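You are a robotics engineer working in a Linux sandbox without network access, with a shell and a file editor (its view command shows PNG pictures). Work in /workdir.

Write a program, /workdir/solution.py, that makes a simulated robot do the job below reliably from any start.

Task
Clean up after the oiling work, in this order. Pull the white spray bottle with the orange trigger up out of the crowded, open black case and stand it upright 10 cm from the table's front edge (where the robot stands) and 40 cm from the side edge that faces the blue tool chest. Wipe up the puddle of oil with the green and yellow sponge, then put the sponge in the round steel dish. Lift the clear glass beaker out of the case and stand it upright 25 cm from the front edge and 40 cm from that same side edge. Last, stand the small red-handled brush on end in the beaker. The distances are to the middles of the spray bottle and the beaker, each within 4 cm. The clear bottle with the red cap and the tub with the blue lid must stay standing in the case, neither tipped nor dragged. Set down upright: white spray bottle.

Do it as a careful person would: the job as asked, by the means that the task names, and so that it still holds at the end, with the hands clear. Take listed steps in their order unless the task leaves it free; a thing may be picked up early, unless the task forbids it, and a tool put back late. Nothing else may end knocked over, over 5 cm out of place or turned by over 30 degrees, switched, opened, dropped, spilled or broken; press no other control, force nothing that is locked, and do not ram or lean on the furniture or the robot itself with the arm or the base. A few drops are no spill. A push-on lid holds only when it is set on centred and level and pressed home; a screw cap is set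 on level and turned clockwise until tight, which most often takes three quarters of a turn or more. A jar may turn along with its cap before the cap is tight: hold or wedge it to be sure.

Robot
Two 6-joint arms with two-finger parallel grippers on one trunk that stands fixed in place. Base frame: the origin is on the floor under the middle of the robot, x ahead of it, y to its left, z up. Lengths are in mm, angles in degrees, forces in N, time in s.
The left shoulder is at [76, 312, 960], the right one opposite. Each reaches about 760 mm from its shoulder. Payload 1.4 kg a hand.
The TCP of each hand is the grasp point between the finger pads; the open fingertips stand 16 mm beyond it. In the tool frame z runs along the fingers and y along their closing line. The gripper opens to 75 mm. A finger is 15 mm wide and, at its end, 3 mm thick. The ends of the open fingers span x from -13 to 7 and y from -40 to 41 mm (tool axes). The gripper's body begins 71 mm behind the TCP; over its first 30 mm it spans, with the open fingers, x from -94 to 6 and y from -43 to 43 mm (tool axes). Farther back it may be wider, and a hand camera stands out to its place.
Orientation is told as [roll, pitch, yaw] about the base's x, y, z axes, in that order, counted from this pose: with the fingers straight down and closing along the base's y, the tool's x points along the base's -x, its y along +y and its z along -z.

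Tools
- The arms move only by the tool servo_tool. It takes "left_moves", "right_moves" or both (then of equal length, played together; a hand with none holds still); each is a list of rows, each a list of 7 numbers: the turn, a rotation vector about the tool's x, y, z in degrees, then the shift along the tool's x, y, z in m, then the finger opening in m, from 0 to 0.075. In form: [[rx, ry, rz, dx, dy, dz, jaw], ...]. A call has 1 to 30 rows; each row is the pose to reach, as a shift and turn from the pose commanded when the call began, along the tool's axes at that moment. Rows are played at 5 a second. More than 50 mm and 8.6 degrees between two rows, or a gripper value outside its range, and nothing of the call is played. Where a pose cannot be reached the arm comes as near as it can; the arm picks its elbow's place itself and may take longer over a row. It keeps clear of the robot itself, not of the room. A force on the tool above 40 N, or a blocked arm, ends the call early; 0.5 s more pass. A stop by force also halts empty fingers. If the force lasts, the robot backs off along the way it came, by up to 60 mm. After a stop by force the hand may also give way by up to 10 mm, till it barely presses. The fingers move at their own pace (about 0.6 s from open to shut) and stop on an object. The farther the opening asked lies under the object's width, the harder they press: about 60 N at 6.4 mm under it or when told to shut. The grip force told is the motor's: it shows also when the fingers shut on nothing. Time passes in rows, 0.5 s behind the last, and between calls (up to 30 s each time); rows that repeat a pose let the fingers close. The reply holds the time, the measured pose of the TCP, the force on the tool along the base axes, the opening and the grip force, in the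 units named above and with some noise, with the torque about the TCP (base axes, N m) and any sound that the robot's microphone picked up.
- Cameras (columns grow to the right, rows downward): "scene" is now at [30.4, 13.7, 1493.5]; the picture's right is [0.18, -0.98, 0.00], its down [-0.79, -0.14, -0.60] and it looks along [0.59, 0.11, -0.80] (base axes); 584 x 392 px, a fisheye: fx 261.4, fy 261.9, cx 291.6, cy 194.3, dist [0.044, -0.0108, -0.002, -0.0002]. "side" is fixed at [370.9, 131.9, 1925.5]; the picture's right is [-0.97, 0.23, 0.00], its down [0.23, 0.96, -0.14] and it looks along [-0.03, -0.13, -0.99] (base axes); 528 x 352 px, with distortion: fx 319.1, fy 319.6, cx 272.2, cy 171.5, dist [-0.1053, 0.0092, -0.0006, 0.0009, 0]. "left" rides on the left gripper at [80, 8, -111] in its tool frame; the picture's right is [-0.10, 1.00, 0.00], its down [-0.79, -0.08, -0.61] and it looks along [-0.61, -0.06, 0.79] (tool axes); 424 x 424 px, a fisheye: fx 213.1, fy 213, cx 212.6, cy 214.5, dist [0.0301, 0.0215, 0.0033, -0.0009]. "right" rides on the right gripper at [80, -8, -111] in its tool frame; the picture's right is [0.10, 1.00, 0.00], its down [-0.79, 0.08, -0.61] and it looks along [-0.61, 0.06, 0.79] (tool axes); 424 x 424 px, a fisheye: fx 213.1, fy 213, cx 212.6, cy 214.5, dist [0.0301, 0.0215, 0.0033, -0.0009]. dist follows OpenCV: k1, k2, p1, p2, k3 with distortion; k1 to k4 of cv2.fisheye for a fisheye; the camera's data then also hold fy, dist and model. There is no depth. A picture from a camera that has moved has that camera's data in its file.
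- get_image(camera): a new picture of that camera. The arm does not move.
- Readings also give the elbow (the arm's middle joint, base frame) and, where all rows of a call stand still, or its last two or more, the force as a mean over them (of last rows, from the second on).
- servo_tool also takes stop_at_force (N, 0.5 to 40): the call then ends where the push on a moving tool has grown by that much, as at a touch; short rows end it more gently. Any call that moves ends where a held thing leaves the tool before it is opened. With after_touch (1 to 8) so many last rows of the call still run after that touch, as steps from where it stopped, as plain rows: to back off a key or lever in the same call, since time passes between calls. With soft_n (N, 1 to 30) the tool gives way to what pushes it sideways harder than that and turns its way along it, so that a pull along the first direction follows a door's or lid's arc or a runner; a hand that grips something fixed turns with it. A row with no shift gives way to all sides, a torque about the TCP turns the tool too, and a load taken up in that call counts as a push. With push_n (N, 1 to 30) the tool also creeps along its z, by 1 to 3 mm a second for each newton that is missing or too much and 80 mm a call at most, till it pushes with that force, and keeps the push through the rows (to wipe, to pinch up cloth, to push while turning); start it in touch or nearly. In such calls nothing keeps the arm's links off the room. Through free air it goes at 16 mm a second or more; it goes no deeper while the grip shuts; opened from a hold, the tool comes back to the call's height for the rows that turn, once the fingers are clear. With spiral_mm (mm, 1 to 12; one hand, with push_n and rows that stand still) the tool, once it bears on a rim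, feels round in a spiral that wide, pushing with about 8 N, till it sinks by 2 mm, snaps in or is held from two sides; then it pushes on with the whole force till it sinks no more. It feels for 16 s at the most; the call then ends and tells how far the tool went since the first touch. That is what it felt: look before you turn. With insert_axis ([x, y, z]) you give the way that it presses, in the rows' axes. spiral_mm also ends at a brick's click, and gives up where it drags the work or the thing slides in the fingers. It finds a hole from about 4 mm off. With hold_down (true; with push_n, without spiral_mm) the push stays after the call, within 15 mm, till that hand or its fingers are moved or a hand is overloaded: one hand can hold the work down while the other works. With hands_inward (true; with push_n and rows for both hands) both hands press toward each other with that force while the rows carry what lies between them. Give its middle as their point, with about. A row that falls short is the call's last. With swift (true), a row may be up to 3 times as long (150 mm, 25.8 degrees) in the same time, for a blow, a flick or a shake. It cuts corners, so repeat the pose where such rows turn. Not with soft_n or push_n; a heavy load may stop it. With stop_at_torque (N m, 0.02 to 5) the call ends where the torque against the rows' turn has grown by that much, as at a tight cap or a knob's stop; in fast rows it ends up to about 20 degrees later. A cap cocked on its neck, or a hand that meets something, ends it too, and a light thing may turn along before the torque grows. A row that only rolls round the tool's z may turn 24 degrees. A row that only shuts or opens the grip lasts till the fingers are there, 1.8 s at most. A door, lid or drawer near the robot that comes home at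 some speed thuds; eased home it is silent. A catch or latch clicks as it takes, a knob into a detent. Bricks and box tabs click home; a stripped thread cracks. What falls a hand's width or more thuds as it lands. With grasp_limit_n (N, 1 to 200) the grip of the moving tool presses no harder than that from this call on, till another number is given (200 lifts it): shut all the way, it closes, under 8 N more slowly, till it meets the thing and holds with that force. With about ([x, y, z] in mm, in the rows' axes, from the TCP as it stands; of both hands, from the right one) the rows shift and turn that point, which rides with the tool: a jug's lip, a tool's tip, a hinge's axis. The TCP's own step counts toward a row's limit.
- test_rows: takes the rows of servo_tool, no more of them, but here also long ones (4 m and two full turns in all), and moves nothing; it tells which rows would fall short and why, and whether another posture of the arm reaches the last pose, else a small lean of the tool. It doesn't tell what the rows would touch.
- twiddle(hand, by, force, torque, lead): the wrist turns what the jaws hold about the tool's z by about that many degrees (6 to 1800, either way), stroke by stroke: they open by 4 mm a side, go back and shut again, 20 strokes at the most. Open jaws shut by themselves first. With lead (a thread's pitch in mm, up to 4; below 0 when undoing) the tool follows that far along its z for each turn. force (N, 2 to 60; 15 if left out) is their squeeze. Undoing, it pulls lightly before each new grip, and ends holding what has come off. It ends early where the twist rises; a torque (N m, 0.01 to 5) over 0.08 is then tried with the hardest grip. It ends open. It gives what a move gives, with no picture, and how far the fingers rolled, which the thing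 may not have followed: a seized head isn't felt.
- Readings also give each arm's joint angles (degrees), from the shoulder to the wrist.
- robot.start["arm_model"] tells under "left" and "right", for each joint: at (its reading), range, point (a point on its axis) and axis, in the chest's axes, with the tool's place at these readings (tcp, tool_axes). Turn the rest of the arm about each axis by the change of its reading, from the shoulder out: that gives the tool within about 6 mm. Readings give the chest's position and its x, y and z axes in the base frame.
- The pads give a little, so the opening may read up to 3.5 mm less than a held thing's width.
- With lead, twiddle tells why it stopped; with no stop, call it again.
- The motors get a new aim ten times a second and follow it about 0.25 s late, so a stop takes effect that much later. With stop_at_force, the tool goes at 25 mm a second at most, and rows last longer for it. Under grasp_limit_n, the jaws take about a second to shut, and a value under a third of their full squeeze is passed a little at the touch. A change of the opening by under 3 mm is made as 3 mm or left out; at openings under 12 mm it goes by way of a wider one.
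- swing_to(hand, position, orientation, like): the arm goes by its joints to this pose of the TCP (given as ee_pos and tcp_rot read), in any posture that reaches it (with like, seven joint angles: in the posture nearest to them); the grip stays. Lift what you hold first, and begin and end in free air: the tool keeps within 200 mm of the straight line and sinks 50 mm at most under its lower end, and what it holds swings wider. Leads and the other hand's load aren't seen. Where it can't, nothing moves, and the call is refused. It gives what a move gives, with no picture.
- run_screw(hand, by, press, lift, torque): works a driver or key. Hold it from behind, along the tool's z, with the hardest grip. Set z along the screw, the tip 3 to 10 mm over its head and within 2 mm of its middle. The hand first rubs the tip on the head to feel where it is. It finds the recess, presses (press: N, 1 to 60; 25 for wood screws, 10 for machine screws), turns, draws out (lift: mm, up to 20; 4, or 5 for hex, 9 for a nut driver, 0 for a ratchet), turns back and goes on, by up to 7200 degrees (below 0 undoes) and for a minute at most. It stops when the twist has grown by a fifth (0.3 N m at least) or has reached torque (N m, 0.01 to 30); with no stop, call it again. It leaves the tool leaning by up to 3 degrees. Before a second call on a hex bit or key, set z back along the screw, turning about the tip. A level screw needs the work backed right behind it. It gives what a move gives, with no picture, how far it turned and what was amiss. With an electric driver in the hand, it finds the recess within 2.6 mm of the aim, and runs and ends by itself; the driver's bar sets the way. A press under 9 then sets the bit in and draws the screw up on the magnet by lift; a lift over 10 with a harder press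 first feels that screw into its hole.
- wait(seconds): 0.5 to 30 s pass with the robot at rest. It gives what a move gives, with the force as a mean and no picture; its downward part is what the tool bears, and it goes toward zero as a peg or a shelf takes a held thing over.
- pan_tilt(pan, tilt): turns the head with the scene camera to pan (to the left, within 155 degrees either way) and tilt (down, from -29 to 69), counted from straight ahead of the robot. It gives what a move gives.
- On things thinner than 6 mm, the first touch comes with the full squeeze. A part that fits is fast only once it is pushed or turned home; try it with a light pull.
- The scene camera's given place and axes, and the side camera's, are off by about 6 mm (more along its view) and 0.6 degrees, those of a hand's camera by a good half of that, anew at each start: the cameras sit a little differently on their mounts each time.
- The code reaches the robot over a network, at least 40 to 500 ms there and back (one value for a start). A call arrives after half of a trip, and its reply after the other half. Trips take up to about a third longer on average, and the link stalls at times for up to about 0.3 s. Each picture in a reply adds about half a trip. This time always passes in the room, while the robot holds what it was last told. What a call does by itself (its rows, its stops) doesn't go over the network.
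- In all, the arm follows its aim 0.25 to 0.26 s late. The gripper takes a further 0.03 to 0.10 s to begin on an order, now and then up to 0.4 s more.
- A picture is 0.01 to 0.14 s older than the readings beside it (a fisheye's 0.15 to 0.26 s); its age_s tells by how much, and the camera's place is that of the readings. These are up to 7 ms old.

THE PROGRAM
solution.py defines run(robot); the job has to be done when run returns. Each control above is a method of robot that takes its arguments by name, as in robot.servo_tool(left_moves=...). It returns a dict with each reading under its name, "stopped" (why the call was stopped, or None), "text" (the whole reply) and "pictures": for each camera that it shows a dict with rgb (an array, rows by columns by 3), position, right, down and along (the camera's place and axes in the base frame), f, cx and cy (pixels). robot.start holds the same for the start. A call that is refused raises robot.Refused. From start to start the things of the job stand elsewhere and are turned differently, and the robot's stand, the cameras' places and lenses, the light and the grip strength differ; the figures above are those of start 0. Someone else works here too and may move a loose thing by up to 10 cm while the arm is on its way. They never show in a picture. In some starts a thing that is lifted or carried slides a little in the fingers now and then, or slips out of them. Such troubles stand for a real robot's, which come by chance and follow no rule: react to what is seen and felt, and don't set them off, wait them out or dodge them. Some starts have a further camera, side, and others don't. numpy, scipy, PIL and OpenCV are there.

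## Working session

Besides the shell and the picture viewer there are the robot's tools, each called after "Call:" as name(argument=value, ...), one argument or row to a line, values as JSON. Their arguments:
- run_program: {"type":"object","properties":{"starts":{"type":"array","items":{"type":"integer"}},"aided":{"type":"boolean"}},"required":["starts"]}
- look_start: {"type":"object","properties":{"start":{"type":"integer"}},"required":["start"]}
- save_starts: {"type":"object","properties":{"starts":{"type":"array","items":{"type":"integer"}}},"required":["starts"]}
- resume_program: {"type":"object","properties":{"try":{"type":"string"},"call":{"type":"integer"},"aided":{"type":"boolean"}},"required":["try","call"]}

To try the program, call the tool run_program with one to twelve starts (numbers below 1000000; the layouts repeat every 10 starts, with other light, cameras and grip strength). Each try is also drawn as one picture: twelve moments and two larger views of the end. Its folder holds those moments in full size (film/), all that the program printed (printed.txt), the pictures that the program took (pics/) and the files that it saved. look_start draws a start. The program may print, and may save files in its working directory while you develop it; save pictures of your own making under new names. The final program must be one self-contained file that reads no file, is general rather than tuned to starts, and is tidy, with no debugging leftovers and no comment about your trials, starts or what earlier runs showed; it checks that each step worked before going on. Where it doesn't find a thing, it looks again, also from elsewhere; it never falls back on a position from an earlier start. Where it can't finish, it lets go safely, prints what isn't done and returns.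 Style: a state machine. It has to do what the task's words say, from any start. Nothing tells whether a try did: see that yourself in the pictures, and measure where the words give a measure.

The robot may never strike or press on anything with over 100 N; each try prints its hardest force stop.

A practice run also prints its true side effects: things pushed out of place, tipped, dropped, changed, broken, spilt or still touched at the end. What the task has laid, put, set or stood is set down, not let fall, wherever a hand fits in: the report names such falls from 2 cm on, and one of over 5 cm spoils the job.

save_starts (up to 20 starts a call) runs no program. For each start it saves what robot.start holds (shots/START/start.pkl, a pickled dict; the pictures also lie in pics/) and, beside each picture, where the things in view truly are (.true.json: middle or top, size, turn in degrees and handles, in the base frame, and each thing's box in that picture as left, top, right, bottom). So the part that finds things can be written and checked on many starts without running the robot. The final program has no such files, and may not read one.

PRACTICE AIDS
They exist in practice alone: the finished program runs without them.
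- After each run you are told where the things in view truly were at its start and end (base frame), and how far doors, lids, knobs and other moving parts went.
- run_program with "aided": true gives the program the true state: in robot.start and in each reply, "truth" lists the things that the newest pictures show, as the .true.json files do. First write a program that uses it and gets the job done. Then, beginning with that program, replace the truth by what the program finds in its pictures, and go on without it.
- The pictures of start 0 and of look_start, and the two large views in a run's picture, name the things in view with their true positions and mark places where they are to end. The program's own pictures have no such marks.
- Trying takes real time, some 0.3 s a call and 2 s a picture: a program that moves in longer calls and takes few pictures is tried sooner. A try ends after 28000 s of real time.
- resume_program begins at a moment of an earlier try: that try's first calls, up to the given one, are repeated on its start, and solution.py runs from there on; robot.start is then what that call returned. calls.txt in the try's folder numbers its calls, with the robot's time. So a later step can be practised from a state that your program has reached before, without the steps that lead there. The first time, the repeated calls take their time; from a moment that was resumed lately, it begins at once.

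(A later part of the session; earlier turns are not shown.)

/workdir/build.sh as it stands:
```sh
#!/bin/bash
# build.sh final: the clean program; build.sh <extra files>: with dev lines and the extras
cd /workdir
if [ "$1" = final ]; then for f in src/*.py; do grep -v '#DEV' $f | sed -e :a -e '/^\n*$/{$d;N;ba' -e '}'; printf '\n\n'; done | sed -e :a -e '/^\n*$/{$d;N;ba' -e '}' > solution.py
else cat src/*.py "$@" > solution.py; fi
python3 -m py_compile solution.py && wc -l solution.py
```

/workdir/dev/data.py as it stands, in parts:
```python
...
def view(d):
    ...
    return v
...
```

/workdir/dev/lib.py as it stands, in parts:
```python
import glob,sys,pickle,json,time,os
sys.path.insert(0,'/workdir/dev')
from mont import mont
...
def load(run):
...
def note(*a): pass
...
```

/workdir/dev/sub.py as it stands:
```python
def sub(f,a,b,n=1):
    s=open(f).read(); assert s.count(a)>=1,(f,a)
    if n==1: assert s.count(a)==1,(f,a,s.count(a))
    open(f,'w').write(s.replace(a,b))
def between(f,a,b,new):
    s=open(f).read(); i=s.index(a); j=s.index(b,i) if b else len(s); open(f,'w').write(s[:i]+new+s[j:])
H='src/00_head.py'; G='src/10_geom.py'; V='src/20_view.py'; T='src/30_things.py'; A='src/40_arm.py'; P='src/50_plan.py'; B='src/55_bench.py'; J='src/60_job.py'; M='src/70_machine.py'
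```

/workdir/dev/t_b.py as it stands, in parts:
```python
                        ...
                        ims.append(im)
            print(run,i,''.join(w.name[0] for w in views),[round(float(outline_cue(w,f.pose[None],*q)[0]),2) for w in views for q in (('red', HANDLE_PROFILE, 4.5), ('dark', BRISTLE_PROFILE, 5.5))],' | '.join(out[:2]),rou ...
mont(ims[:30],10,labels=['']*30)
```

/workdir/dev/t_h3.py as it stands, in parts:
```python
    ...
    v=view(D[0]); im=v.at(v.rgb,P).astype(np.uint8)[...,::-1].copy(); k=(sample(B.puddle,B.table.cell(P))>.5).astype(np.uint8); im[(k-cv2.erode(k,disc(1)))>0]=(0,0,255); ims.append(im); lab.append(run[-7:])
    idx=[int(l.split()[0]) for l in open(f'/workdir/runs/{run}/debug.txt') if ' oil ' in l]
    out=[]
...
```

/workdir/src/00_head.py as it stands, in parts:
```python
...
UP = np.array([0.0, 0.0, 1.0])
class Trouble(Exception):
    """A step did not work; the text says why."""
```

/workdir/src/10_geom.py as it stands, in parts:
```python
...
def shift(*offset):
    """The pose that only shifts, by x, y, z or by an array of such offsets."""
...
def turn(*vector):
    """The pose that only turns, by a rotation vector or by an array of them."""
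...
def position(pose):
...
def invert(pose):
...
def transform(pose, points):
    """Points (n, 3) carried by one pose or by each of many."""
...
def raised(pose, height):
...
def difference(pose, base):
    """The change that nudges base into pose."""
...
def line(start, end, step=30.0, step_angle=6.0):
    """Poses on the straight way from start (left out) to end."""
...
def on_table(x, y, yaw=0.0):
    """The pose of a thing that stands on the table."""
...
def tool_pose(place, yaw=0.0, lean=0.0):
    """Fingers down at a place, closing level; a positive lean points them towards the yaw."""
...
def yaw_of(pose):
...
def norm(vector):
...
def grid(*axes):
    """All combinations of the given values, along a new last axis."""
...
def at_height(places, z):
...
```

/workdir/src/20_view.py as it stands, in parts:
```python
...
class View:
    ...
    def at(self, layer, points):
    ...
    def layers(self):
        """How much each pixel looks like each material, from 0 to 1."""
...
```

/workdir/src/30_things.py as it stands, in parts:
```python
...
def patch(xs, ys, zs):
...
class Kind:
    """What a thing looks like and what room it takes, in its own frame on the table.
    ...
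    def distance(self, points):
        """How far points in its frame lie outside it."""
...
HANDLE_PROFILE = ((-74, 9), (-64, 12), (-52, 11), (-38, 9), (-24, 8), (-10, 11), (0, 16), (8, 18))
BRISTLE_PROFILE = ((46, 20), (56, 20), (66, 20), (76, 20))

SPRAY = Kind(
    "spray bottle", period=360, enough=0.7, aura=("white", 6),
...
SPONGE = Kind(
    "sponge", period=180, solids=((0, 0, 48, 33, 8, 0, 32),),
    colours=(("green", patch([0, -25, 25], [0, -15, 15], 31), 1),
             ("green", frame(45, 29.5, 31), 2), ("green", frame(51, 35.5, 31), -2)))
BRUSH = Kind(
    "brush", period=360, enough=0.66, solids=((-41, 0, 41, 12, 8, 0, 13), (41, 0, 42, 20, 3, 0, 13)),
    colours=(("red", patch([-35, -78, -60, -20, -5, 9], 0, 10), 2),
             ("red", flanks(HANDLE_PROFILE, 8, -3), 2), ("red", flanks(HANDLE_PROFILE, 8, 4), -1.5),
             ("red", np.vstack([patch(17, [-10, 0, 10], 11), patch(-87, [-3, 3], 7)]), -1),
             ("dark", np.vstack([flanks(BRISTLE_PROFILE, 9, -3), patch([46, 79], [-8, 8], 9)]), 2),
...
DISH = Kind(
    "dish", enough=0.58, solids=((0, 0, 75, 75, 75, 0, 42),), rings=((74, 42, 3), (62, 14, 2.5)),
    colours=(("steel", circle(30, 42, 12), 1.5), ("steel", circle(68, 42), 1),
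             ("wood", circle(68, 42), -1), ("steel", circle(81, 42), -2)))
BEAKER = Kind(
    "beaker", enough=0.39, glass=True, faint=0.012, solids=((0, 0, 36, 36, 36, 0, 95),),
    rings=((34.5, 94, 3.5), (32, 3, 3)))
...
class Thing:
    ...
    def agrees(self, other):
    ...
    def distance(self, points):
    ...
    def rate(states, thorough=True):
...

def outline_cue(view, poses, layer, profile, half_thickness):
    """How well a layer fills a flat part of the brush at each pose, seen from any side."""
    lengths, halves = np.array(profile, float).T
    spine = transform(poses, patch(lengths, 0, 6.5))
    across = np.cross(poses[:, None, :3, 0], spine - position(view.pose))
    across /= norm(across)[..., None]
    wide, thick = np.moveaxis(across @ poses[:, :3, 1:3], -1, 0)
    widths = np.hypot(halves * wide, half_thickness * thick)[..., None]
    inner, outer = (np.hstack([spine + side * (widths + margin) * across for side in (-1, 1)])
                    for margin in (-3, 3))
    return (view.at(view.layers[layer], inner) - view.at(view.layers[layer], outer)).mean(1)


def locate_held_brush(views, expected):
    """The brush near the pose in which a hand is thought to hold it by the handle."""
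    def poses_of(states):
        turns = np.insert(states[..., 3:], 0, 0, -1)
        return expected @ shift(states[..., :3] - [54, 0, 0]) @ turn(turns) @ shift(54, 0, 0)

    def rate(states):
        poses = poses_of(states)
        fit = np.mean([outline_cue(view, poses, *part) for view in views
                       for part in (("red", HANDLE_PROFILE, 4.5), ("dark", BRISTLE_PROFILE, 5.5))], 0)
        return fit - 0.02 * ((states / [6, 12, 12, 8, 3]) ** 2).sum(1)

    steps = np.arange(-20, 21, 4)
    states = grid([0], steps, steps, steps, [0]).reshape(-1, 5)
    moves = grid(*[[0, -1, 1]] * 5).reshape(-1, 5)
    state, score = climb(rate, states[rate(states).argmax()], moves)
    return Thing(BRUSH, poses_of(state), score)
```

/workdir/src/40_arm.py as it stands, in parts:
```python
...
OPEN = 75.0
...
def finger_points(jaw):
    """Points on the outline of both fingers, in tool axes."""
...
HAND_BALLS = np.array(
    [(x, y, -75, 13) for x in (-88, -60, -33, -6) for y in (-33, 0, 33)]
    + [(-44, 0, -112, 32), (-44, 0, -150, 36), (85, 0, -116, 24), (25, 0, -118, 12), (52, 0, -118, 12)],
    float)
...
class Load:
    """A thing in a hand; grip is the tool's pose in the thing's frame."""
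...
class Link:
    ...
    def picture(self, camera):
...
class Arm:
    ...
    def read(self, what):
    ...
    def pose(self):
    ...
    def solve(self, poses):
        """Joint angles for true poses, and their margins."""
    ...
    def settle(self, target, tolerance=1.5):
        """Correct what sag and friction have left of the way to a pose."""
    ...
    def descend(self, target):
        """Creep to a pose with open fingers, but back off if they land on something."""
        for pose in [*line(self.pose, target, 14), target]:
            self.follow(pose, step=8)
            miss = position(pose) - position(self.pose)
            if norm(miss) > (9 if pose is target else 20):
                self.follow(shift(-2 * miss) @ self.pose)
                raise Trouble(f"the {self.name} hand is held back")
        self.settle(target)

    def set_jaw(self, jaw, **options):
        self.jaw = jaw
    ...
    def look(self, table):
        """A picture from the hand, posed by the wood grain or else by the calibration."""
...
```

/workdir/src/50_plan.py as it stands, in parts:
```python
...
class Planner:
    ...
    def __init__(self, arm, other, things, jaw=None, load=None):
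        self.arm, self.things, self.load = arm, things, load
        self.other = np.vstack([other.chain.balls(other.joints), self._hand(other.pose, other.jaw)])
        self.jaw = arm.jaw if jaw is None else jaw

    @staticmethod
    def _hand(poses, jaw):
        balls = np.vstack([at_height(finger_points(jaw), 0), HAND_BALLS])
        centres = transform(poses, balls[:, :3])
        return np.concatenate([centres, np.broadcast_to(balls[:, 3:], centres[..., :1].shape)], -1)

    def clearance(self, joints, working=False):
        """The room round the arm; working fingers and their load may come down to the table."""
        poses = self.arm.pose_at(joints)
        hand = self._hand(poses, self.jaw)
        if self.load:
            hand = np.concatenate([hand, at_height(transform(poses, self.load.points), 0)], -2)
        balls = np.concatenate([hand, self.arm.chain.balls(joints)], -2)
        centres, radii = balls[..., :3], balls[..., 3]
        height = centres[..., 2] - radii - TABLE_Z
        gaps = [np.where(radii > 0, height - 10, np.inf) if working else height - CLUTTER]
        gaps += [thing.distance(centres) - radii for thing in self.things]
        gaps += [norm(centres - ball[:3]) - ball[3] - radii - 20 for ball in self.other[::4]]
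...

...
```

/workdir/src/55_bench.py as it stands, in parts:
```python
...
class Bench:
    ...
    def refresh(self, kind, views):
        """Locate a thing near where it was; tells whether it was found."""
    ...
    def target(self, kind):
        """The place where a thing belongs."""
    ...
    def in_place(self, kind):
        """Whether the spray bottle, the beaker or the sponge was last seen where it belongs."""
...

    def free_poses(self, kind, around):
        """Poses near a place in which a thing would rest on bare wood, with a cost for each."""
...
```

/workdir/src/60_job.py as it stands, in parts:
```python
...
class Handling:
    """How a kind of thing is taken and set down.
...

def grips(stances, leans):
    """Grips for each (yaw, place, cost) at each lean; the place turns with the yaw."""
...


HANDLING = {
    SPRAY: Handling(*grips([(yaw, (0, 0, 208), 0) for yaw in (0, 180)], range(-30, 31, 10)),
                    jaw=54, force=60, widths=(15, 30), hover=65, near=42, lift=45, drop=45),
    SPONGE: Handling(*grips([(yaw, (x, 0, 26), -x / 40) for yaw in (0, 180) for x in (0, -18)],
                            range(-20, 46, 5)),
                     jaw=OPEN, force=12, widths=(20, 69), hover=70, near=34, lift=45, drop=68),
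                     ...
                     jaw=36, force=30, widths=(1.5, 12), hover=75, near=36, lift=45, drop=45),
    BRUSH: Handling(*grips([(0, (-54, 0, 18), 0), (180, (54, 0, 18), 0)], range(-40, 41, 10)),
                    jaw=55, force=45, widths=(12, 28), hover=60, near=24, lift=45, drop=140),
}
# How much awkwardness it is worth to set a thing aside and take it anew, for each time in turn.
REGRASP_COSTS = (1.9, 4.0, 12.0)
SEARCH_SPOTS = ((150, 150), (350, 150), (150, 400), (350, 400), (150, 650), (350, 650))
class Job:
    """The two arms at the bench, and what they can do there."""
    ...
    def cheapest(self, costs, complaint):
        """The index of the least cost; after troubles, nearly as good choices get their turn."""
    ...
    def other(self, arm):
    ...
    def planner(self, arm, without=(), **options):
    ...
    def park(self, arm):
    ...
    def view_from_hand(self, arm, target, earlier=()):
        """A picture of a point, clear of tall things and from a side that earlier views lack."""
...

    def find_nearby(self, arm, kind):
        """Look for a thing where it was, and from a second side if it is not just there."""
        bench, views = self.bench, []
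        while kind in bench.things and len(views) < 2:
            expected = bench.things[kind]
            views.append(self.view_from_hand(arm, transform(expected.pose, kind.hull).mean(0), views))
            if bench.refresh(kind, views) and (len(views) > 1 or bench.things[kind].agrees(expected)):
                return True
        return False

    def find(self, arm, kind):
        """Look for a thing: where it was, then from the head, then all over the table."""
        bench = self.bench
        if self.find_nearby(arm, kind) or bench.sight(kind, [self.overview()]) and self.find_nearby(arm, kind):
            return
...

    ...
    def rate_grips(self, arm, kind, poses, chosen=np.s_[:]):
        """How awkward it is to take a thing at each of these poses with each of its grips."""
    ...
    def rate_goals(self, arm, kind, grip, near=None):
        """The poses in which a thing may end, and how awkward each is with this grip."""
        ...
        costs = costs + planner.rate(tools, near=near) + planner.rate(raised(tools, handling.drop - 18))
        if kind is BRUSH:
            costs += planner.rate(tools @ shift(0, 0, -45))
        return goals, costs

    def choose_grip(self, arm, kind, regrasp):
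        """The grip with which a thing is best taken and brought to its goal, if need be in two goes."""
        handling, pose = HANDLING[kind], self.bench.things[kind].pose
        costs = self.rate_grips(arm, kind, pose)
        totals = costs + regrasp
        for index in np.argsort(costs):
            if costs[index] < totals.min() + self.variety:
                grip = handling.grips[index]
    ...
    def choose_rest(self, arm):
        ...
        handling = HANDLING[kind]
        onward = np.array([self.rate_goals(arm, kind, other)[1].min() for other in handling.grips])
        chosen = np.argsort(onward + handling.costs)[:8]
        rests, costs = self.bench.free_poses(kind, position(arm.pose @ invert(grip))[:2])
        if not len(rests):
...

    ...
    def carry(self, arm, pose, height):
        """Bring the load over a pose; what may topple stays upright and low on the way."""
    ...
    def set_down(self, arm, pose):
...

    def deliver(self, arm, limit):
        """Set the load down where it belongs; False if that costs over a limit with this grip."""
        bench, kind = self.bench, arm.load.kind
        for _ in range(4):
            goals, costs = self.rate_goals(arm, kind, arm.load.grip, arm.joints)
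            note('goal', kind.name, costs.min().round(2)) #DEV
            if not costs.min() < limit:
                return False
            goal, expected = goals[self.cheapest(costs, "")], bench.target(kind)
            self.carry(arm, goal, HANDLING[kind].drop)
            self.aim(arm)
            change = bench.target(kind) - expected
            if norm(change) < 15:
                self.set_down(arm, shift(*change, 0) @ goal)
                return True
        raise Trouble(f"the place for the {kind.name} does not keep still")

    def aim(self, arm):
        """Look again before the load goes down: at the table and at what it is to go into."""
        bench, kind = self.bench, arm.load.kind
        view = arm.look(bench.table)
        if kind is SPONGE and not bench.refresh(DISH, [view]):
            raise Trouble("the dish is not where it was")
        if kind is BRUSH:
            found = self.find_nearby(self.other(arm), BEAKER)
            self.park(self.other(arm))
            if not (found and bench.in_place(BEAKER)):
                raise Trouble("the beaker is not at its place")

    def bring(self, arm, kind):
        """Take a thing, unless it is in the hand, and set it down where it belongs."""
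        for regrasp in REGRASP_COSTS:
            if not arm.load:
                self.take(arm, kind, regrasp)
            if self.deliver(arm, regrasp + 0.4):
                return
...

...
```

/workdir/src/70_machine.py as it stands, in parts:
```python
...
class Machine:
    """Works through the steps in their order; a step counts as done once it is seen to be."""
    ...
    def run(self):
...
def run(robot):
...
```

```bash
cd /workdir && export OMP_NUM_THREADS=1 OPENBLAS_NUM_THREADS=1; cat > dev/edit1.py <<'E'
from sub import *
sub(T,'''def outline_cue(view, poses, layer, profile, half_thickness):''','''def outline_cue(view, poses, layer, profile, ends, half_thickness):''')
sub(T,'''    inner, outer = (np.hstack([spine + side * (widths + margin) * across for side in (-1, 1)])
                    for margin in (-3, 3))
    return (view.at(view.layers[layer], inner) - view.at(view.layers[layer], outer)).mean(1)
''','''
    def share(margin):
        tips = transform(poses, patch([ends[0] - margin, ends[1] + margin], 0, 6.5))
        sides = [spine + side * (widths + margin) * across for side in (-1, 1)]
        return view.at(view.layers[layer], np.hstack([tips, tips, *sides])).mean(1)

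    return share(-3) - share(3)
''')
sub(T,'''        fit = np.mean([outline_cue(view, poses, *part) for view in views
                       for part in (("red", HANDLE_PROFILE, 4.5), ("dark", BRISTLE_PROFILE, 5.5))], 0)
''','''        fit = np.mean([outline_cue(view, poses, *part) for view in views for part in BRUSH_PARTS], 0)
''')
sub(T,'''SPRAY = Kind(''','''BRUSH_PARTS = (("red", HANDLE_PROFILE, (-82, 13), 4.5), ("dark", BRISTLE_PROFILE, (41, 83), 5.5))

SPRAY = Kind(''')
sub(T,'''(76, 20))

BRUSH_PARTS''','''(76, 20))
BRUSH_PARTS''')
sub(T,"states = grid([0], steps, steps, steps, [0])","states = grid([0, -6, 6], steps, steps, steps, [0])")
sub(T,"[6, 12, 12, 8, 3]","[10, 12, 12, 8, 3]")
sub('dev/t_b.py',"(('red', HANDLE_PROFILE, 4.5), ('dark', BRISTLE_PROFILE, 5.5))","BRUSH_PARTS")
E
python3 dev/edit1.py; python3 dev/t_b.py '01[13]_*'
```

```text
013_start40 196 ls [0.89, 0.58, 0.49, 0.43] 0.59 [ 1.8  6.3 -9.2]->[0.5 1.2 4.3] r[-1.   1.4] | 0.59 [-2.7  5.5  1.5]->[0.2 1.3 4.5] r[-1.   1.4] 0.1
013_start41 185 ls [0.75, 0.6, 0.71, 0.46] 0.61 [ -4.1   3.5 -15.5]->[ 1.9  2.8 -2.2] r[ 1.8 -0.6] | 0.57 [-13.5  -8.3  -3.4]->[ 0.8  2.2 -2.4] r[ 1.1 -0.3] 0.1
013_start42 211 ls [0.73, 0.67, 0.59, 0.31] 0.54 [ -4.1 -11.5  15.4]->[-1.7  2.7 -3.5] r[ 1.9 -0.5] | 0.57 [-0.4 -7.2 -0.9]->[-0.1  3.7 -3.3] r[1.7 0.5] 0.1
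013_start43 244 ls [0.87, 0.65, 0.69, 0.38] 0.55 [ 2.9 -6.8 19.4]->[2.9 3.9 2.1] r[-1.9  1.6] | 0.63 [ 0.3 -0.7 -7.3]->[-5.7  2.8  2.3] r[-2.2  1. ] 0.1
013_start44 297 ls [0.78, 0.72, 0.47, 0.55] 0.55 [-4.5 -3.6  5.3]->[2.2 2.7 2.9] r[-0.3  0.8] | 0.57 [-3.  -8.  23.2]->[2.4 3.  2.8] r[-0.2  1.1] 0.1
013_start45 236 ls [0.77, 0.71, 0.34, 0.55] 0.54 [  4.   -9.5 -13. ]->[-2.1  5.1  3.7] r[-0.2 -0.7] | 0.59 [-1.3  4.2  0.7]->[-2.3  8.1  4.5] r[-0.8  1.7] 0.1
013_start49 198 ls [0.72, 0.58, 0.34, 0.47] 0.54 [ 8.6  3.5 -1.1]->[6.  3.6 4.5] r[-0.6  1.4] | 0.52 [-1.   3.   8.8]->[5.8 3.7 4.3] r[-0.5  1.4] 0.1
013_start49 205 ls [0.73, 0.53, 0.28, 0.52] 0.49 [-6.5  5.6 -0.1]->[-4.8  2.9  4.7] r[-1.7  1.9] | 0.52 [-2.3 -2.9  3. ]->[4.3 2.3 3. ] r[ 0.2 -0.4] 0.1
013_start49 213 ls [0.66, 0.64, 0.32, 0.59] 0.53 [ 2.6 -7.7 -4.6]->[5.3 3.8 3.2] r[0.6 0.3] | 0.56 [ 3.6  5.1 -0.7]->[5.7 7.3 5.4] r[-1.1  3.5] 0.1
013_start49 221 ls [0.78, 0.64, 0.51, 0.63] 0.59 [ -4.1   2.3 -20. ]->[2.5 5.1 1.3] r[0.7 1.5] | 0.63 [-3.   0.2 -0. ]->[2.6 5.  2.5] r[-0.2  1.4] 0.1
013_start49 229 ls [0.72, 0.61, 0.34, 0.55] 0.47 [  2.4  -4.8 -15.5]->[9.2 1.9 0.6] r[ 1.  -0.1] | 0.50 [-4.4  6.2 -2.3]->[5.7 6.1 2.6] r[0.  2.4] 0.1
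013_start49 240 ls [0.77, 0.69, 0.54, 0.58] 0.58 [ 1.5 -4.5 21.9]->[1.9 5.  3.6] r[0.1 2.1] | 0.57 [-4.4 -2.3  5.2]->[1.8 4.8 3.6] r[-0.2  1.8] 0.1
013_start7 258 ls [0.92, 0.83, 0.45, 0.32] 0.63 [-2.4  2.5  1.8]->[-1.4  1.1  7.4] r[-1.5  0.7] | 0.62 [-3.2  2.  11.7]->[-1.5  1.2  7.5] r[-1.6  0.6] 0.1
```

```bash
cd /workdir && export OMP_NUM_THREADS=1 OPENBLAS_NUM_THREADS=1; cat > dev/replay.py <<'E'
from lib import *
class Halt(BaseException): pass
class Fake:
    class Refused(Exception): pass
    def __init__(s,log,upto): s.log=log; s.i=0; s.start=log[0][2]; s.upto=upto
    def __getattr__(s,n):
        def g(**k):
            s.i+=1
            if s.i>s.upto: raise Halt
            assert s.log[s.i][0]==n,(s.i,n,s.log[s.i][0])
            return s.log[s.i][2]
        return g
def replay(run,upto):
    log,notes=load(run); m=Machine(Fake(log,upto))
    try: m.run()
    except Halt: pass
    return m,log
E
cat > /tmp/a.py <<'E'
import sys; sys.path.insert(0,'/workdir/dev')
from replay import *
m,log=replay('017_start102',263); job=m.job
m.job.link.robot=None
pickle.dump({k.name:(t.pose) for k,t in job.bench.things.items()},open('/tmp/things.pkl','wb'))
for k,t in job.bench.things.items(): print(k.name,t.place,yaw_of(t.pose))
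for arm in job.arms:
    h=HANDLING[BRUSH]; tools=job.bench.things[BRUSH].pose@h.grips
    j,mg=arm.solve(tools); pl=job.planner(arm,(BRUSH,),jaw=55,load=None)
    print(arm.name,'margin',mg,'\n gap',pl.clearance(j,True),'\n', arm.solve(raised(tools,28))[1]); print(j[[4,13]],arm.chain.low,arm.chain.high)
E
time python3 /tmp/a.py
```

```text
Trying to stand the brush in the beaker: a move of the right arm was stopped: stopped in row 9 (right hand): the held thing left the tool; the commanded pose is now the measured one.
Trying to stand the brush in the beaker: the right hand has no grip for the brush.
case [387.3 278.5] 1.8500000000000003
clear bottle [431.8 322.1] 0.0
tub [354.1 360.3] 0.0
dish [ 556.5 -282. ] 0.0
spray bottle [356.4  57.4] 89.2
sponge [ 550.6 -277.7] 103.0
beaker [507.9  48.5] 0.0
brush [592.9 -68.8] -21.84999999999998
left margin [-395.7 -398.2 -402.8 -392.7 -354.5 -310.5 -181.7   23.9   47.9 -148.  -144.6 -143.3 -143.8 -193.3 -267.6 -327.3 -379.9 -427.3] 
 gap [-215.  -215.7 -216.4 -204.8 -169.1 -121.5  -51.9  -26.7  -11.3  -41.5  -36.5  -28.   -28.   -48.3  -82.4 -138.6 -181.7 -216.2] 
 [-410.7 -413.  -417.4 -387.1 -348.3 -303.7 -226.8   22.    47.3 -148.1 -144.6 -143.3 -143.9 -197.8 -266.3 -326.  -378.7 -426.1]
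[[  36.2  110.6   20.    88.    88.7   11.6]
 [  41.5   90.    20.    85.3   96.4 -118. ]] [-148.  -88.   20.  -88.    2. -118.] [173. 118. 175.  88. 178. 118.]
right margin [-310.6 -294.  -257.6 -215.8 -165.2  -25.    29.6   45.    56.3  -31.   -28.3  -29.4  -33.5  -40.2  -64.7 -147.8 -206.6 -259.6] 
 gap [-217.  -198.9 -162.  -116.5  -57.3    9.2    4.1   -4.3  -11.2  -24.6  -25.   -22.8  -26.8  -19.   -21.1  -40.1 -112.  -167.5] 
 [-323.  -289.8 -253.4 -211.5 -160.8  -55.    27.2   43.5   55.4  -31.1  -28.3  -29.4  -33.5  -40.2  -66.2 -146.8 -206.5 -258.8]
[[  22.5   96.4   20.    88.    87.1   43.9]
 [  29.2   69.6   47.3   65.5   88.  -118. ]] [-148.  -88.   20.  -88.    2. -118.] [173. 118. 175.  88. 178. 118.]
real	0m30.988s
user	0m30.676s
sys	0m0.599s
```

```bash
cd /workdir && export OMP_NUM_THREADS=1 OPENBLAS_NUM_THREADS=1; python3 dev/moves.py '0*' | grep -v 'was held' | grep -B1 -- '->' | grep -v '^--' | cut -c1-170; ls runs | wc -l
```

```text
48Traceback (most recent call last):
  File "/workdir/dev/moves.py", line 23, in <module>
    for l in tl(run)[:12]: print('   ',l)
             ~~^^^^^
  File "/workdir/dev/moves.py", line 4, in tl
    log,notes=load(run); last={}; out=[]; rd=log[0][2]; tl=0
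              ~~~~^^^^^
  File "/workdir/dev/lib.py", line 13, in load
    log=pickle.load(open(f'/workdir/runs/{run}/log.pkl','rb')); notes=pickle.load(open(f'/workdir/runs/{run}/notes.pkl','rb')); return log,notes
                                                                                  ~~~~^^^^^^^^^^^^^^^^^^^^^^^^^^^^^^^^^^^^^^^
FileNotFoundError: [Errno 2] No such file or directory: '/workdir/runs/002_start0/notes.pkl'
```

```bash
cd /workdir && export OMP_NUM_THREADS=1 OPENBLAS_NUM_THREADS=1; cat > /tmp/a.py <<'E'
import sys; sys.path.insert(0,'/workdir/dev')
from lib import *
for p in sorted(glob.glob('/workdir/runs/0*')):
    if not os.path.exists(p+'/log.pkl'): continue
    log=pickle.load(open(p+'/log.pkl','rb')); last={}; rd=log[0][2]
    for i,(n,k,r) in enumerate(log):
        if 'left_ee_pos' in r: rd=r
        for t in r.get('truth') or []:
            c=np.array(t['centre']) if 'centre' in t else None
            if c is None: continue
            if t['name'] in last:
                c0,y0,i0,held=last[t['name']]
                if norm(c-c0)>25 and abs(c[2]-c0[2])<2 and not held and max(rd['left_finger_force'],rd['right_finger_force'])<5:
                    print(os.path.basename(p),i0,i,round(rd['t']),t['name'],c0,c-c0,y0,t.get('yaw'),'hand',np.round(rd['right_ee_pos']-c0))
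            last[t['name']]=(c,t.get('yaw'),i,False)
        if max(rd['left_finger_force'],rd['right_finger_force'])>5:
            for nm in last:
                if min(norm(last[nm][0]-rd[a+'_ee_pos']) for a in('left','right'))<130: last[nm]=last[nm][:3]+(True,)
E
python3 /tmp/a.py
```

```text
Traceback (most recent call last):
  File "/tmp/a.py", line 5, in <module>
    log=pickle.load(open(p+'/log.pkl','rb')); last={}; rd=log[0][2]
                                                          ~~~~~~^^^
IndexError: tuple index out of range
```

```bash
cd /workdir && export OMP_NUM_THREADS=1 OPENBLAS_NUM_THREADS=1; sed -i "s|log=pickle.load(open(p+'/log.pkl','rb')); last={}; rd=log\[0\]\[2\]|log=pickle.load(open(p+'/log.pkl','rb')); last={}\n    if len(log[0])<3: continue\n    rd=log[0][2]|" /tmp/a.py; python3 /tmp/a.py
```

```text
010_start0 155 156 273 grease brush [535. -56. 746.] [-64.   1.   0.] 101.0 113.0 hand [ 14. -43.  76.]
010_start0 156 157 274 grease brush [471. -55. 746.] [-31.   1.   0.] 113.0 114.0 hand [ 80. -50.  73.]
012_start4 197 198 339 grease brush [ 437. -162.  746.] [-18.  70.   0.] -39.0 -41.0 hand [-50.  46.  64.]
013_start42 175 176 305 grease brush [ 516. -104.  746.] [  8. -57.   0.] -26.0 -28.0 hand [-58.  22.  53.]
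013_start49 175 176 322 grease brush [494. -35. 746.] [-58. -11.   0.] 160.0 164.0 hand [ 51. -16.  62.]
017_start89 248 249 480 grease brush [ 400. -158.  746.] [-61.  10.   0.] 99.0 101.0 hand [  8. -48.  58.]
```

```bash
cd /workdir && export OMP_NUM_THREADS=1 OPENBLAS_NUM_THREADS=1; cat > dev/t_reach.py <<'E'
from replay import *
import re
def brush_grips(xs,rolls,leans):
    out=[]
    for x in xs:
        for yaw,s in ((0,1),(180,-1)):
            for roll in rolls:
                for lean in leans:
                    out.append(shift(x,0,7)@turn(roll,0,0)@turn(0,0,yaw)@tool_pose(np.array([0,0,11+abs(lean)/13+abs(roll)*.25]),0,lean)@shift(4,0,0))
    return np.array(out)
sets={'now':brush_grips([-54],[0],range(-40,41,10)),'lean50':brush_grips([-54],[0],range(-50,51,5)),'x':brush_grips([-62,-54,-20,25],[0],range(-50,51,10)),'roll':brush_grips([-54,25],[-15,0,15],range(-50,51,10))}
for run in sys.argv[1:]:
    L=open(f'/workdir/runs/{run}/debug.txt').read(); at=int(re.search(r'(\d+) STATE BRUSH',L).group(1))
    m,log=replay(run,at+2); job=m.job; b=job.bench.things[BRUSH]; rng=np.random.default_rng(0)
    job.link.readings=[r for n,k,r in log[:at+3] if 'left_ee_pos' in r][-1]
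    for name,gen in (('moved',lambda: (b.place+rng.uniform(50,100)*np.array([np.cos(a:=rng.uniform(0,6.3)),np.sin(a)]),yaw_of(b.pose)+rng.normal()*8)),
                     ('slipped',lambda: (b.place+rng.uniform(0,.7)*(job.bench.things[BEAKER].place-b.place)+rng.normal(size=2)*30,yaw_of(b.pose)+rng.normal()*40))):
        poses=[]
        while len(poses)<60:
            pl,yw=gen(); P=on_table(*pl,yw)
            if min(t.distance(transform(P,BRUSH.hull)).min() for k,t in job.bench.things.items() if k is not BRUSH)>10: poses.append(P)
        poses=np.array(poses); res={}
        for sn,G in sets.items():
            ok=[]
            for arm in job.arms:
                plr=job.planner(arm,(BRUSH,),jaw=55 if 'roll' not in sn else 50,load=None); tools=poses[:,None]@G
                ok.append(np.isfinite(plr.rate(tools)+plr.rate(raised(tools,28))).any(1))
            res[sn]=f'{ok[1].mean():.2f}/{(ok[0]|ok[1]).mean():.2f}'
        print(run,name,b.place,round(yaw_of(b.pose)),res,flush=True)
E
(python3 dev/t_reach.py 017_start102 017_start57 017_start46 > /tmp/r1.txt 2>&1 &) ; python3 dev/t_reach.py 017_start48 017_start49 017_start95 2>&1; sleep 20; cat /tmp/r1.txt
```

```text
017_start48 moved [ 542.5 -161. ] -97 {'now': '0.85/0.85', 'lean50': '0.88/0.88', 'x': '0.93/0.93', 'roll': '1.00/1.00'}
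017_start48 slipped [ 542.5 -161. ] -97 {'now': '0.77/0.77', 'lean50': '0.82/0.82', 'x': '0.95/0.95', 'roll': '1.00/1.00'}
017_start49 moved [510.5 -38.5] 159 {'now': '0.48/0.48', 'lean50': '0.57/0.57', 'x': '0.73/0.73', 'roll': '0.98/0.98'}
017_start49 slipped [510.5 -38.5] 159 {'now': '0.52/0.52', 'lean50': '0.57/0.57', 'x': '0.75/0.75', 'roll': '0.97/0.97'}
017_start95 moved [551.3 -50. ] 10 {'now': '0.77/0.82', 'lean50': '0.77/0.82', 'x': '0.83/0.85', 'roll': '0.97/0.97'}
017_start95 slipped [551.3 -50. ] 10 {'now': '0.47/0.47', 'lean50': '0.50/0.50', 'x': '0.65/0.65', 'roll': '0.93/0.93'}
017_start102 moved [525.4 -89.8] -25 {'now': '0.82/0.82', 'lean50': '0.83/0.83', 'x': '0.87/0.87', 'roll': '1.00/1.00'}
017_start102 slipped [525.4 -89.8] -25 {'now': '0.72/0.72', 'lean50': '0.75/0.75', 'x': '0.93/0.93', 'roll': '0.98/0.98'}
017_start57 moved [ 598.  -103.1] -157 {'now': '0.48/0.48', 'lean50': '0.53/0.53', 'x': '0.95/0.95', 'roll': '1.00/1.00'}
017_start57 slipped [ 598.  -103.1] -157 {'now': '0.47/0.47', 'lean50': '0.57/0.57', 'x': '0.77/0.77', 'roll': '0.95/0.95'}
017_start46 moved [ 559.7 -143.2] -17 {'now': '0.80/0.80', 'lean50': '0.80/0.80', 'x': '0.88/0.88', 'roll': '0.97/0.97'}
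017_start46 slipped [ 559.7 -143.2] -17 {'now': '0.53/0.53', 'lean50': '0.53/0.53', 'x': '0.80/0.80', 'roll': '0.98/0.98'}
```

```bash
cd /workdir && export OMP_NUM_THREADS=1 OPENBLAS_NUM_THREADS=1; python3 - <<'E'
s=open('dev/t_reach.py').read()
i=s.index("sets={"); j=s.index("\n",i)
s=s[:i]+"L5=range(-50,51,10)\nsets={'roll10 h':brush_grips([-54],[-10,0,10],L5),'roll10 hf':brush_grips([-54,25],[-10,0,10],L5),'roll18 h':brush_grips([-54,-24],[-18,-9,0,9,18],L5),'roll18 h+f':np.concatenate([brush_grips([-54],[-18,-9,0,9,18],L5),brush_grips([25],[-9,0,9],L5)])}"+s[j:]
open('dev/t_reach.py','w').write(s)
E
(python3 dev/t_reach.py 017_start57 017_start46 > /tmp/r1.txt 2>&1 &) ; python3 dev/t_reach.py 017_start49 017_start95 2>&1; sleep 20; cat /tmp/r1.txt
```

```text
017_start49 moved [510.5 -38.5] 159 {'roll10 h': '0.70/0.70', 'roll10 hf': '0.92/0.92', 'roll18 h': '0.93/0.93', 'roll18 h+f': '0.98/0.98'}
017_start49 slipped [510.5 -38.5] 159 {'roll10 h': '0.87/0.87', 'roll10 hf': '0.95/0.95', 'roll18 h': '0.97/0.97', 'roll18 h+f': '0.97/0.97'}
017_start95 moved [551.3 -50. ] 10 {'roll10 h': '0.93/0.93', 'roll10 hf': '0.93/0.93', 'roll18 h': '0.98/0.98', 'roll18 h+f': '0.98/0.98'}
017_start95 slipped [551.3 -50. ] 10 {'roll10 h': '0.68/0.68', 'roll10 hf': '0.90/0.90', 'roll18 h': '0.92/0.92', 'roll18 h+f': '0.93/0.93'}
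017_start57 moved [ 598.  -103.1] -157 {'roll10 h': '0.63/0.63', 'roll10 hf': '0.98/0.98', 'roll18 h': '0.82/0.82', 'roll18 h+f': '0.98/0.98'}
017_start57 slipped [ 598.  -103.1] -157 {'roll10 h': '0.63/0.63', 'roll10 hf': '0.88/0.88', 'roll18 h': '0.90/0.90', 'roll18 h+f': '0.95/0.95'}
017_start46 moved [ 559.7 -143.2] -17 {'roll10 h': '0.90/0.90', 'roll10 hf': '0.97/0.97', 'roll18 h': '0.95/0.95', 'roll18 h+f': '0.97/0.97'}
017_start46 slipped [ 559.7 -143.2] -17 {'roll10 h': '0.72/0.72', 'roll10 hf': '0.90/0.90', 'roll18 h': '0.95/0.95', 'roll18 h+f': '0.97/0.97'}
```

```bash
cd /workdir && export OMP_NUM_THREADS=1 OPENBLAS_NUM_THREADS=1; cat > dev/edit1.py <<'E'
from sub import *
between(J,'def grips(stances','HANDLING = {','''def grips(stances, leans, rolls=(0,)):
    """Grips for each (yaw, place, cost) at each lean and roll; the place turns with the yaw."""
    poses, costs = [], []
    for (yaw, place, cost), lean, roll in itertools.product(stances, leans, rolls):
        # Leaning or rolled fingers reach lower with one corner.
        pivot = shift(place + (abs(lean) / 13 + 0.44 * abs(roll) - 12) * UP)
        poses.append(turn(0, 0, yaw) @ pivot @ turn(roll, 0, 0) @ tool_pose(12 * UP, 0, lean)
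                     @ shift(4, 0, 0))
        costs.append(cost + (lean / 45) ** 2 + (roll / 10) ** 2)
    return np.array(poses), np.array(costs)


''')
between(J,'    BRUSH: Handling(','}\n# How much','''    BRUSH: Handling(*grips([(yaw, (sign * x, 0, 18.5), cost) for yaw, sign in ((0, 1), (180, -1))
                            for x, cost in ((-54, 0), (26, 0.8))], range(-50, 51, 10), (-10, 0, 10)),
                    jaw=51, force=45, widths=(12, 43), hover=60, near=24, lift=45, drop=140),
''')
sub(J,'''        onward = np.array([self.rate_goals(arm, kind, other)[1].min() for other in handling.grips])
        chosen = np.argsort(onward + handling.costs)[:8]
''','''        onward = np.full(len(handling.grips), np.inf)
        for index in np.argsort(handling.costs)[:56]:
            onward[index] = self.rate_goals(arm, kind, handling.grips[index])[1].min()
        chosen = np.argsort(onward + handling.costs)[:8]
''')
between(J,'    def find_nearby','    def find(self','''    def find_nearby(self, arm, kind):
        """Look for a thing where it was, and from a second side if it is not just there.

        Gives the views that show it, or none.
        """
        bench, views = self.bench, []
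        while kind in bench.things and len(views) < 2:
            expected = bench.things[kind]
            views.append(self.view_from_hand(arm, transform(expected.pose, kind.hull).mean(0), views))
            if bench.refresh(kind, views) and (len(views) > 1 or bench.things[kind].agrees(expected)):
                return views
        return []

''')
between(J,'    def deliver','    def bring','''    def deliver(self, arm, limit):
        """Set the load down where it belongs; False if that costs over a limit with this grip."""
        kind = arm.load.kind
        for _ in range(4):
            goals, costs = self.rate_goals(arm, kind, arm.load.grip, arm.joints)
            note('goal', kind.name, costs.min().round(2)) #DEV
            if not costs.min() < limit:
                return False
            index = self.cheapest(costs, f"the {kind.name} cannot be brought to its place")
            self.carry(arm, goals[index], HANDLING[kind].drop)
            self.aim(arm)
            fresh, costs = self.rate_goals(arm, kind, arm.load.grip)
            if np.isfinite(costs[index]) and norm(position(fresh[index] - goals[index])) < 15:
                self.set_down(arm, fresh[index])
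                return True
        raise Trouble(f"the place for the {kind.name} does not keep still")

    def aim(self, arm):
        """Look again before the load goes down: at the table and at what it is to go into."""
        bench, kind = self.bench, arm.load.kind
        view = arm.look(bench.table)
        if kind is SPONGE and not bench.refresh(DISH, [view]):
            raise Trouble("the dish is not where it was")
        if kind is BRUSH:
            views = self.find_nearby(self.other(arm), BEAKER)
            self.park(self.other(arm))
            if not (views and bench.in_place(BEAKER)):
                raise Trouble("the beaker is not at its place")
            views.append(self.link.picture("scene"))
            brush = locate_held_brush(views, arm.pose @ invert(arm.load.grip))
            note('held', round(brush.score, 2), difference(brush.pose @ shift(83, 0, 6), arm.pose @ invert(arm.load.grip) @ shift(83, 0, 6))) #DEV
            if brush.score > 0.3:
                arm.load = Load(kind, invert(brush.pose) @ arm.pose)

''')
between(B,'        if kind is BRUSH:\n            tilts','    def free_poses','''        if kind is BRUSH:
            tilts, pivot, stance = (-12, 0, 12), 44, turn(0, 90, 0) @ shift(-43, 0, -6)
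        elif kind is SPONGE:
            tilts, pivot, stance = (-16, -8, 0, 8, 16), 12, np.eye(4)
        else:
            tilts, pivot, stance = (0,), 0, np.eye(4)
        yaws, tilts = grid(np.arange(0, 360, 15), tilts).reshape(-1, 2).T
        pivots = raised(on_table(*self.target(kind), yaws), pivot)
        return pivots @ turn(tilts[:, None] * [0, 1, 0]) @ stance, abs(tilts) / 24

''')
sub(A,'''        self.settle(target)

    def set_jaw''','''        self.settle(target, 2.2)

    def set_jaw''')
sub(P,'''        self.other = np.vstack([other.chain.balls(other.joints), self._hand(other.pose, other.jaw)])
''','''        self.other = np.vstack([other.chain.balls(other.joints),
                                self._hand(other.pose, other.jaw, other.load)])
''')
between(P,'    def _hand(','    def clearance','''    def _hand(poses, jaw, load):
        balls = [at_height(finger_points(jaw), 0), HAND_BALLS]
        balls = np.vstack(balls + [at_height(load.points, 0)] if load else balls)
        centres = transform(poses, balls[:, :3])
        return np.concatenate([centres, np.broadcast_to(balls[:, 3:], centres[..., :1].shape)], -1)

''')
sub(P,'''        hand = self._hand(poses, self.jaw)
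        if self.load:
            hand = np.concatenate([hand, at_height(transform(poses, self.load.points), 0)], -2)
''','''        hand = self._hand(poses, self.jaw, self.load)
''')
E
python3 dev/edit1.py && ./build.sh dev/wrap.py; python3 - <<'E'
import sys; sys.path.insert(0,'/workdir/dev')
from lib import *
h=HANDLING[BRUSH]
for g,c in zip(h.grips[:33],h.costs):
    o=transform(g,finger_points(51)); s=transform(g,finger_points(22)); tips=transform(g,[[-3,11,16],[-3,-11,16]])
    print(round(c,2),position(g),g[:3,2].round(2),'lowest open',o[:,2].min().round(1),'shut',s[s[:,1]>0,2].min().round(1),s[s[:,1]<0,2].min().round(1))
E
```

```text
1947 solution.py
2.23 [-56.6   2.6  29.6] [-0.8 -0.1 -0.6] lowest open -17.5 shut -14.9 -4.7
1.23 [-56.6   0.   25.4] [-0.8  0.  -0.6] lowest open -11.3 shut -11.3 -11.3
2.23 [-56.6  -2.6  29.6] [-0.8  0.1 -0.6] lowest open -17.5 shut -4.7 -14.9
1.79 [-57.1   2.5  28.3] [-0.6 -0.1 -0.8] lowest open 0.9 shut 3.5 13.7
0.79 [-57.1   0.   24.1] [-0.6  0.  -0.8] lowest open 7.4 shut 7.4 7.4
1.79 [-57.1  -2.5  28.3] [-0.6  0.1 -0.8] lowest open 0.9 shut 13.7 3.5
1.44 [-57.5   2.4  27. ] [-0.5 -0.1 -0.8] lowest open 5.0 shut 7.5 11.8
0.44 [-57.5   0.   22.8] [-0.5  0.  -0.9] lowest open 5.5 shut 5.5 5.5
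1.44 [-57.5  -2.4  27. ] [-0.5  0.1 -0.8] lowest open 5.0 shut 11.8 7.5
1.2 [-57.8   2.3  25.6] [-0.3 -0.2 -0.9] lowest open 3.5 shut 6.0 10.3
0.2 [-57.8   0.   21.4] [-0.3  0.  -0.9] lowest open 4.0 shut 4.0 4.0
1.2 [-57.8  -2.3  25.6] [-0.3  0.2 -0.9] lowest open 3.5 shut 10.3 6.0
1.05 [-57.9   2.2  24.2] [-0.2 -0.2 -1. ] lowest open 2.5 shut 5.0 9.4
0.05 [-57.9   0.   20. ] [-0.2  0.  -1. ] lowest open 3.0 shut 3.0 3.0
1.05 [-57.9  -2.2  24.2] [-0.2  0.2 -1. ] lowest open 2.5 shut 9.4 5.0
1.0 [-58.    2.1  22.7] [ 0.  -0.2 -1. ] lowest open 2.0 shut 4.5 8.9
0.0 [-58.    0.   18.5] [ 0.  0. -1.] lowest open 2.5 shut 2.5 2.5
1.0 [-58.   -2.1  22.7] [ 0.   0.2 -1. ] lowest open 2.0 shut 8.9 4.5
1.05 [-57.9   2.   22.8] [ 0.2 -0.2 -1. ] lowest open 1.3 shut 3.8 8.2
0.05 [-57.9   0.   18.6] [ 0.2  0.  -1. ] lowest open 1.8 shut 1.8 1.8
1.05 [-57.9  -2.   22.8] [ 0.2  0.2 -1. ] lowest open 1.3 shut 8.2 3.8
1.2 [-57.8   1.8  22.9] [ 0.3 -0.2 -0.9] lowest open 1.1 shut 3.7 8.0
0.2 [-57.8   0.   18.7] [ 0.3  0.  -0.9] lowest open 1.6 shut 1.6 1.6
1.2 [-57.8  -1.8  22.9] [ 0.3  0.2 -0.9] lowest open 1.1 shut 8.0 3.7
1.44 [-57.5   1.7  23.1] [ 0.5 -0.1 -0.8] lowest open 1.5 shut 4.0 8.4
0.44 [-57.5   0.   18.8] [ 0.5  0.  -0.9] lowest open 2.0 shut 2.0 2.0
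1.44 [-57.5  -1.7  23.1] [ 0.5  0.1 -0.8] lowest open 1.5 shut 8.4 4.0
1.79 [-57.1   1.6  23.3] [ 0.6 -0.1 -0.8] lowest open 2.4 shut 5.0 9.3
0.79 [-57.1   0.   19. ] [ 0.6  0.  -0.8] lowest open 2.9 shut 2.9 2.9
1.79 [-57.1  -1.6  23.3] [ 0.6  0.1 -0.8] lowest open 2.4 shut 9.3 5.0
2.23 [-56.6   1.6  23.5] [ 0.8 -0.1 -0.6] lowest open 3.9 shut 6.5 10.8
1.23 [-56.6   0.   19.3] [ 0.8  0.  -0.6] lowest open 4.4 shut 4.4 4.4
2.23 [-56.6  -1.6  23.5] [ 0.8  0.1 -0.6] lowest open 3.9 shut 10.8 6.5
```

```bash
cd /workdir && export OMP_NUM_THREADS=1 OPENBLAS_NUM_THREADS=1; cat > dev/edit1.py <<'E'
from sub import *
between(J,'@dataclass(frozen=True, eq=False)\nclass Handling','# How much awk','''@dataclass(frozen=True, eq=False)
class Handling:
    """How a kind of thing is taken and set down.

    stances: (yaw, place, cost) of the upright tool in the thing's frame; the place turns with the
        yaw. leans, rolls: how the tool may be tilted from there, across and along its closing line.
    jaw: the opening before and after. widths: between which openings the thing is held.
    hover, near: from how high over the grip the hand takes its first and its last look.
    lift, drop: how high the thing is after the grasp, and before it goes down where it belongs.
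    """
    stances: list
    leans: range
    jaw: float
    force: float
    widths: tuple
    hover: float
    near: float
    lift: float
    drop: float
    rolls: tuple = (0,)

    @cached_property
    def grips(self):
        """The tool's poses in the thing's frame; tilted fingers reach as low as upright ones."""
        poses = []
        for (yaw, place, _), lean, roll in itertools.product(self.stances, self.leans, self.rolls):
            tilted = turn(roll, 0, 0) @ tool_pose([0, 0, 0], 0, lean) @ shift(4, 0, 0)
            lowest = transform(tilted, finger_points(self.jaw))[:, 2].min()
            sideways = transform(tilted, [[0, 0, 12]])[0, 1]
            poses.append(turn(0, 0, yaw) @ shift(place) @ shift(0, -sideways, -16 - lowest) @ tilted)
        return np.array(poses)

    @cached_property
    def costs(self):
        return np.array([cost + (lean / 45) ** 2 + (roll / 10) ** 2 for (*_, cost), lean, roll
                         in itertools.product(self.stances, self.leans, self.rolls)])


HANDLING = {
    SPRAY: Handling(
        stances=[(yaw, (0, 0, 208), 0) for yaw in (0, 180)], leans=range(-30, 31, 10),
        jaw=54, force=60, widths=(15, 30), hover=65, near=42, lift=45, drop=45),
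    SPONGE: Handling(
        stances=[(yaw, (x, 0, 26), -x / 40) for yaw in (0, 180) for x in (0, -18)],
        leans=range(-20, 46, 5),
        jaw=OPEN, force=12, widths=(20, 69), hover=70, near=34, lift=45, drop=68),
    BEAKER: Handling(
        stances=[(yaw, (0, y, 86), 0) for yaw in range(0, 360, 15) for y in (-34, 34)],
        leans=range(-20, 31, 10),
        jaw=36, force=30, widths=(1.5, 12), hover=75, near=36, lift=45, drop=45),
    BRUSH: Handling(
        stances=[(0, (-54, 0, 18), 0), (180, (54, 0, 18), 0),
                 (0, (26, 0, 18), 0.8), (180, (-26, 0, 18), 0.8)],
        leans=range(-30, 51, 10), rolls=(-10, 0, 10),
        jaw=51, force=45, widths=(12, 43), hover=60, near=24, lift=45, drop=140),
}
''')
E
python3 dev/edit1.py && ./build.sh dev/wrap.py; python3 - <<'E'
import sys; sys.path.insert(0,'/workdir/dev')
from lib import *
h=HANDLING[BRUSH]
for g,c in list(zip(h.grips,h.costs))[:27:2]:
    o=transform(g,finger_points(51)); s=transform(g,finger_points(22))
    print(round(c,2),position(g),g[:3,2].round(2),'lowest open',o[:,2].min().round(1),'shut',s[s[:,1]>0,2].min().round(1),s[s[:,1]<0,2].min().round(1))
for k in (SPRAY,SPONGE,BEAKER): print(k.name,position(HANDLING[k].grips[:len(HANDLING[k].leans)])[:,2])
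E
```

```text
1958 solution.py
1.44 [-57.5   1.8  24. ] [-0.5 -0.1 -0.8] lowest open 2.0 shut 4.5 8.9
1.44 [-57.5  -1.8  24. ] [-0.5  0.1 -0.8] lowest open 2.0 shut 8.9 4.5
0.2 [-57.8   0.   19.4] [-0.3  0.  -0.9] lowest open 2.0 shut 2.0 2.0
1.05 [-57.9   2.1  23.7] [-0.2 -0.2 -1. ] lowest open 2.0 shut 4.5 8.9
1.05 [-57.9  -2.1  23.7] [-0.2  0.2 -1. ] lowest open 2.0 shut 8.9 4.5
0.0 [-58.   0.  18.] [ 0.  0. -1.] lowest open 2.0 shut 2.0 2.0
1.05 [-57.9   2.1  23.5] [ 0.2 -0.2 -1. ] lowest open 2.0 shut 4.5 8.9
1.05 [-57.9  -2.1  23.5] [ 0.2  0.2 -1. ] lowest open 2.0 shut 8.9 4.5
0.2 [-57.8   0.   19.1] [ 0.3  0.  -0.9] lowest open 2.0 shut 2.0 2.0
1.44 [-57.5   1.8  23.5] [ 0.5 -0.1 -0.8] lowest open 2.0 shut 4.5 8.9
1.44 [-57.5  -1.8  23.5] [ 0.5  0.1 -0.8] lowest open 2.0 shut 8.9 4.5
0.79 [-57.1   0.   18.1] [ 0.6  0.  -0.8] lowest open 2.0 shut 2.0 2.0
2.23 [-56.6   1.3  21.6] [ 0.8 -0.1 -0.6] lowest open 2.0 shut 4.5 8.9
2.23 [-56.6  -1.3  21.6] [ 0.8  0.1 -0.6] lowest open 2.0 shut 8.9 4.5
spray bottle [209.4 209.4 209.  208.  208.8 209.1 208.9]
sponge [27.4 27.3 27.  26.5 26.  26.5 26.8 27.  27.1 27.  26.9 26.5 26.1 25.6]
beaker [87.4 87.  86.  86.8 87.1 86.9]
```

```bash
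cd /workdir && cat > dev/force.py <<'E'


_choose=Job.choose_grip
def _forced(self,arm,kind,regrasp):
    if kind is BRUSH and regrasp<2:
        h=HANDLING[kind]; pose=self.bench.things[kind].pose; costs=self.rate_grips(arm,kind,pose)
        pick=int(abs(self.link.robot.start['pictures']['scene']['f'])*100)%3
        rolled=abs(h.grips[:,1,2])>0.05; ferrule=h.grips[:,0,3]>0
        costs=costs+10*~[rolled&~ferrule,rolled&ferrule,~rolled&ferrule][pick]
        note('grip',kind.name,'FORCED',pick,costs.min(),h.grips[costs.argmin()][:3].ravel())
        return h.grips[costs.argmin()]
    return _choose(self,arm,kind,regrasp)
Job.choose_grip=_forced
E
./build.sh dev/wrap.py dev/force.py
```

```text
1971 solution.py
```

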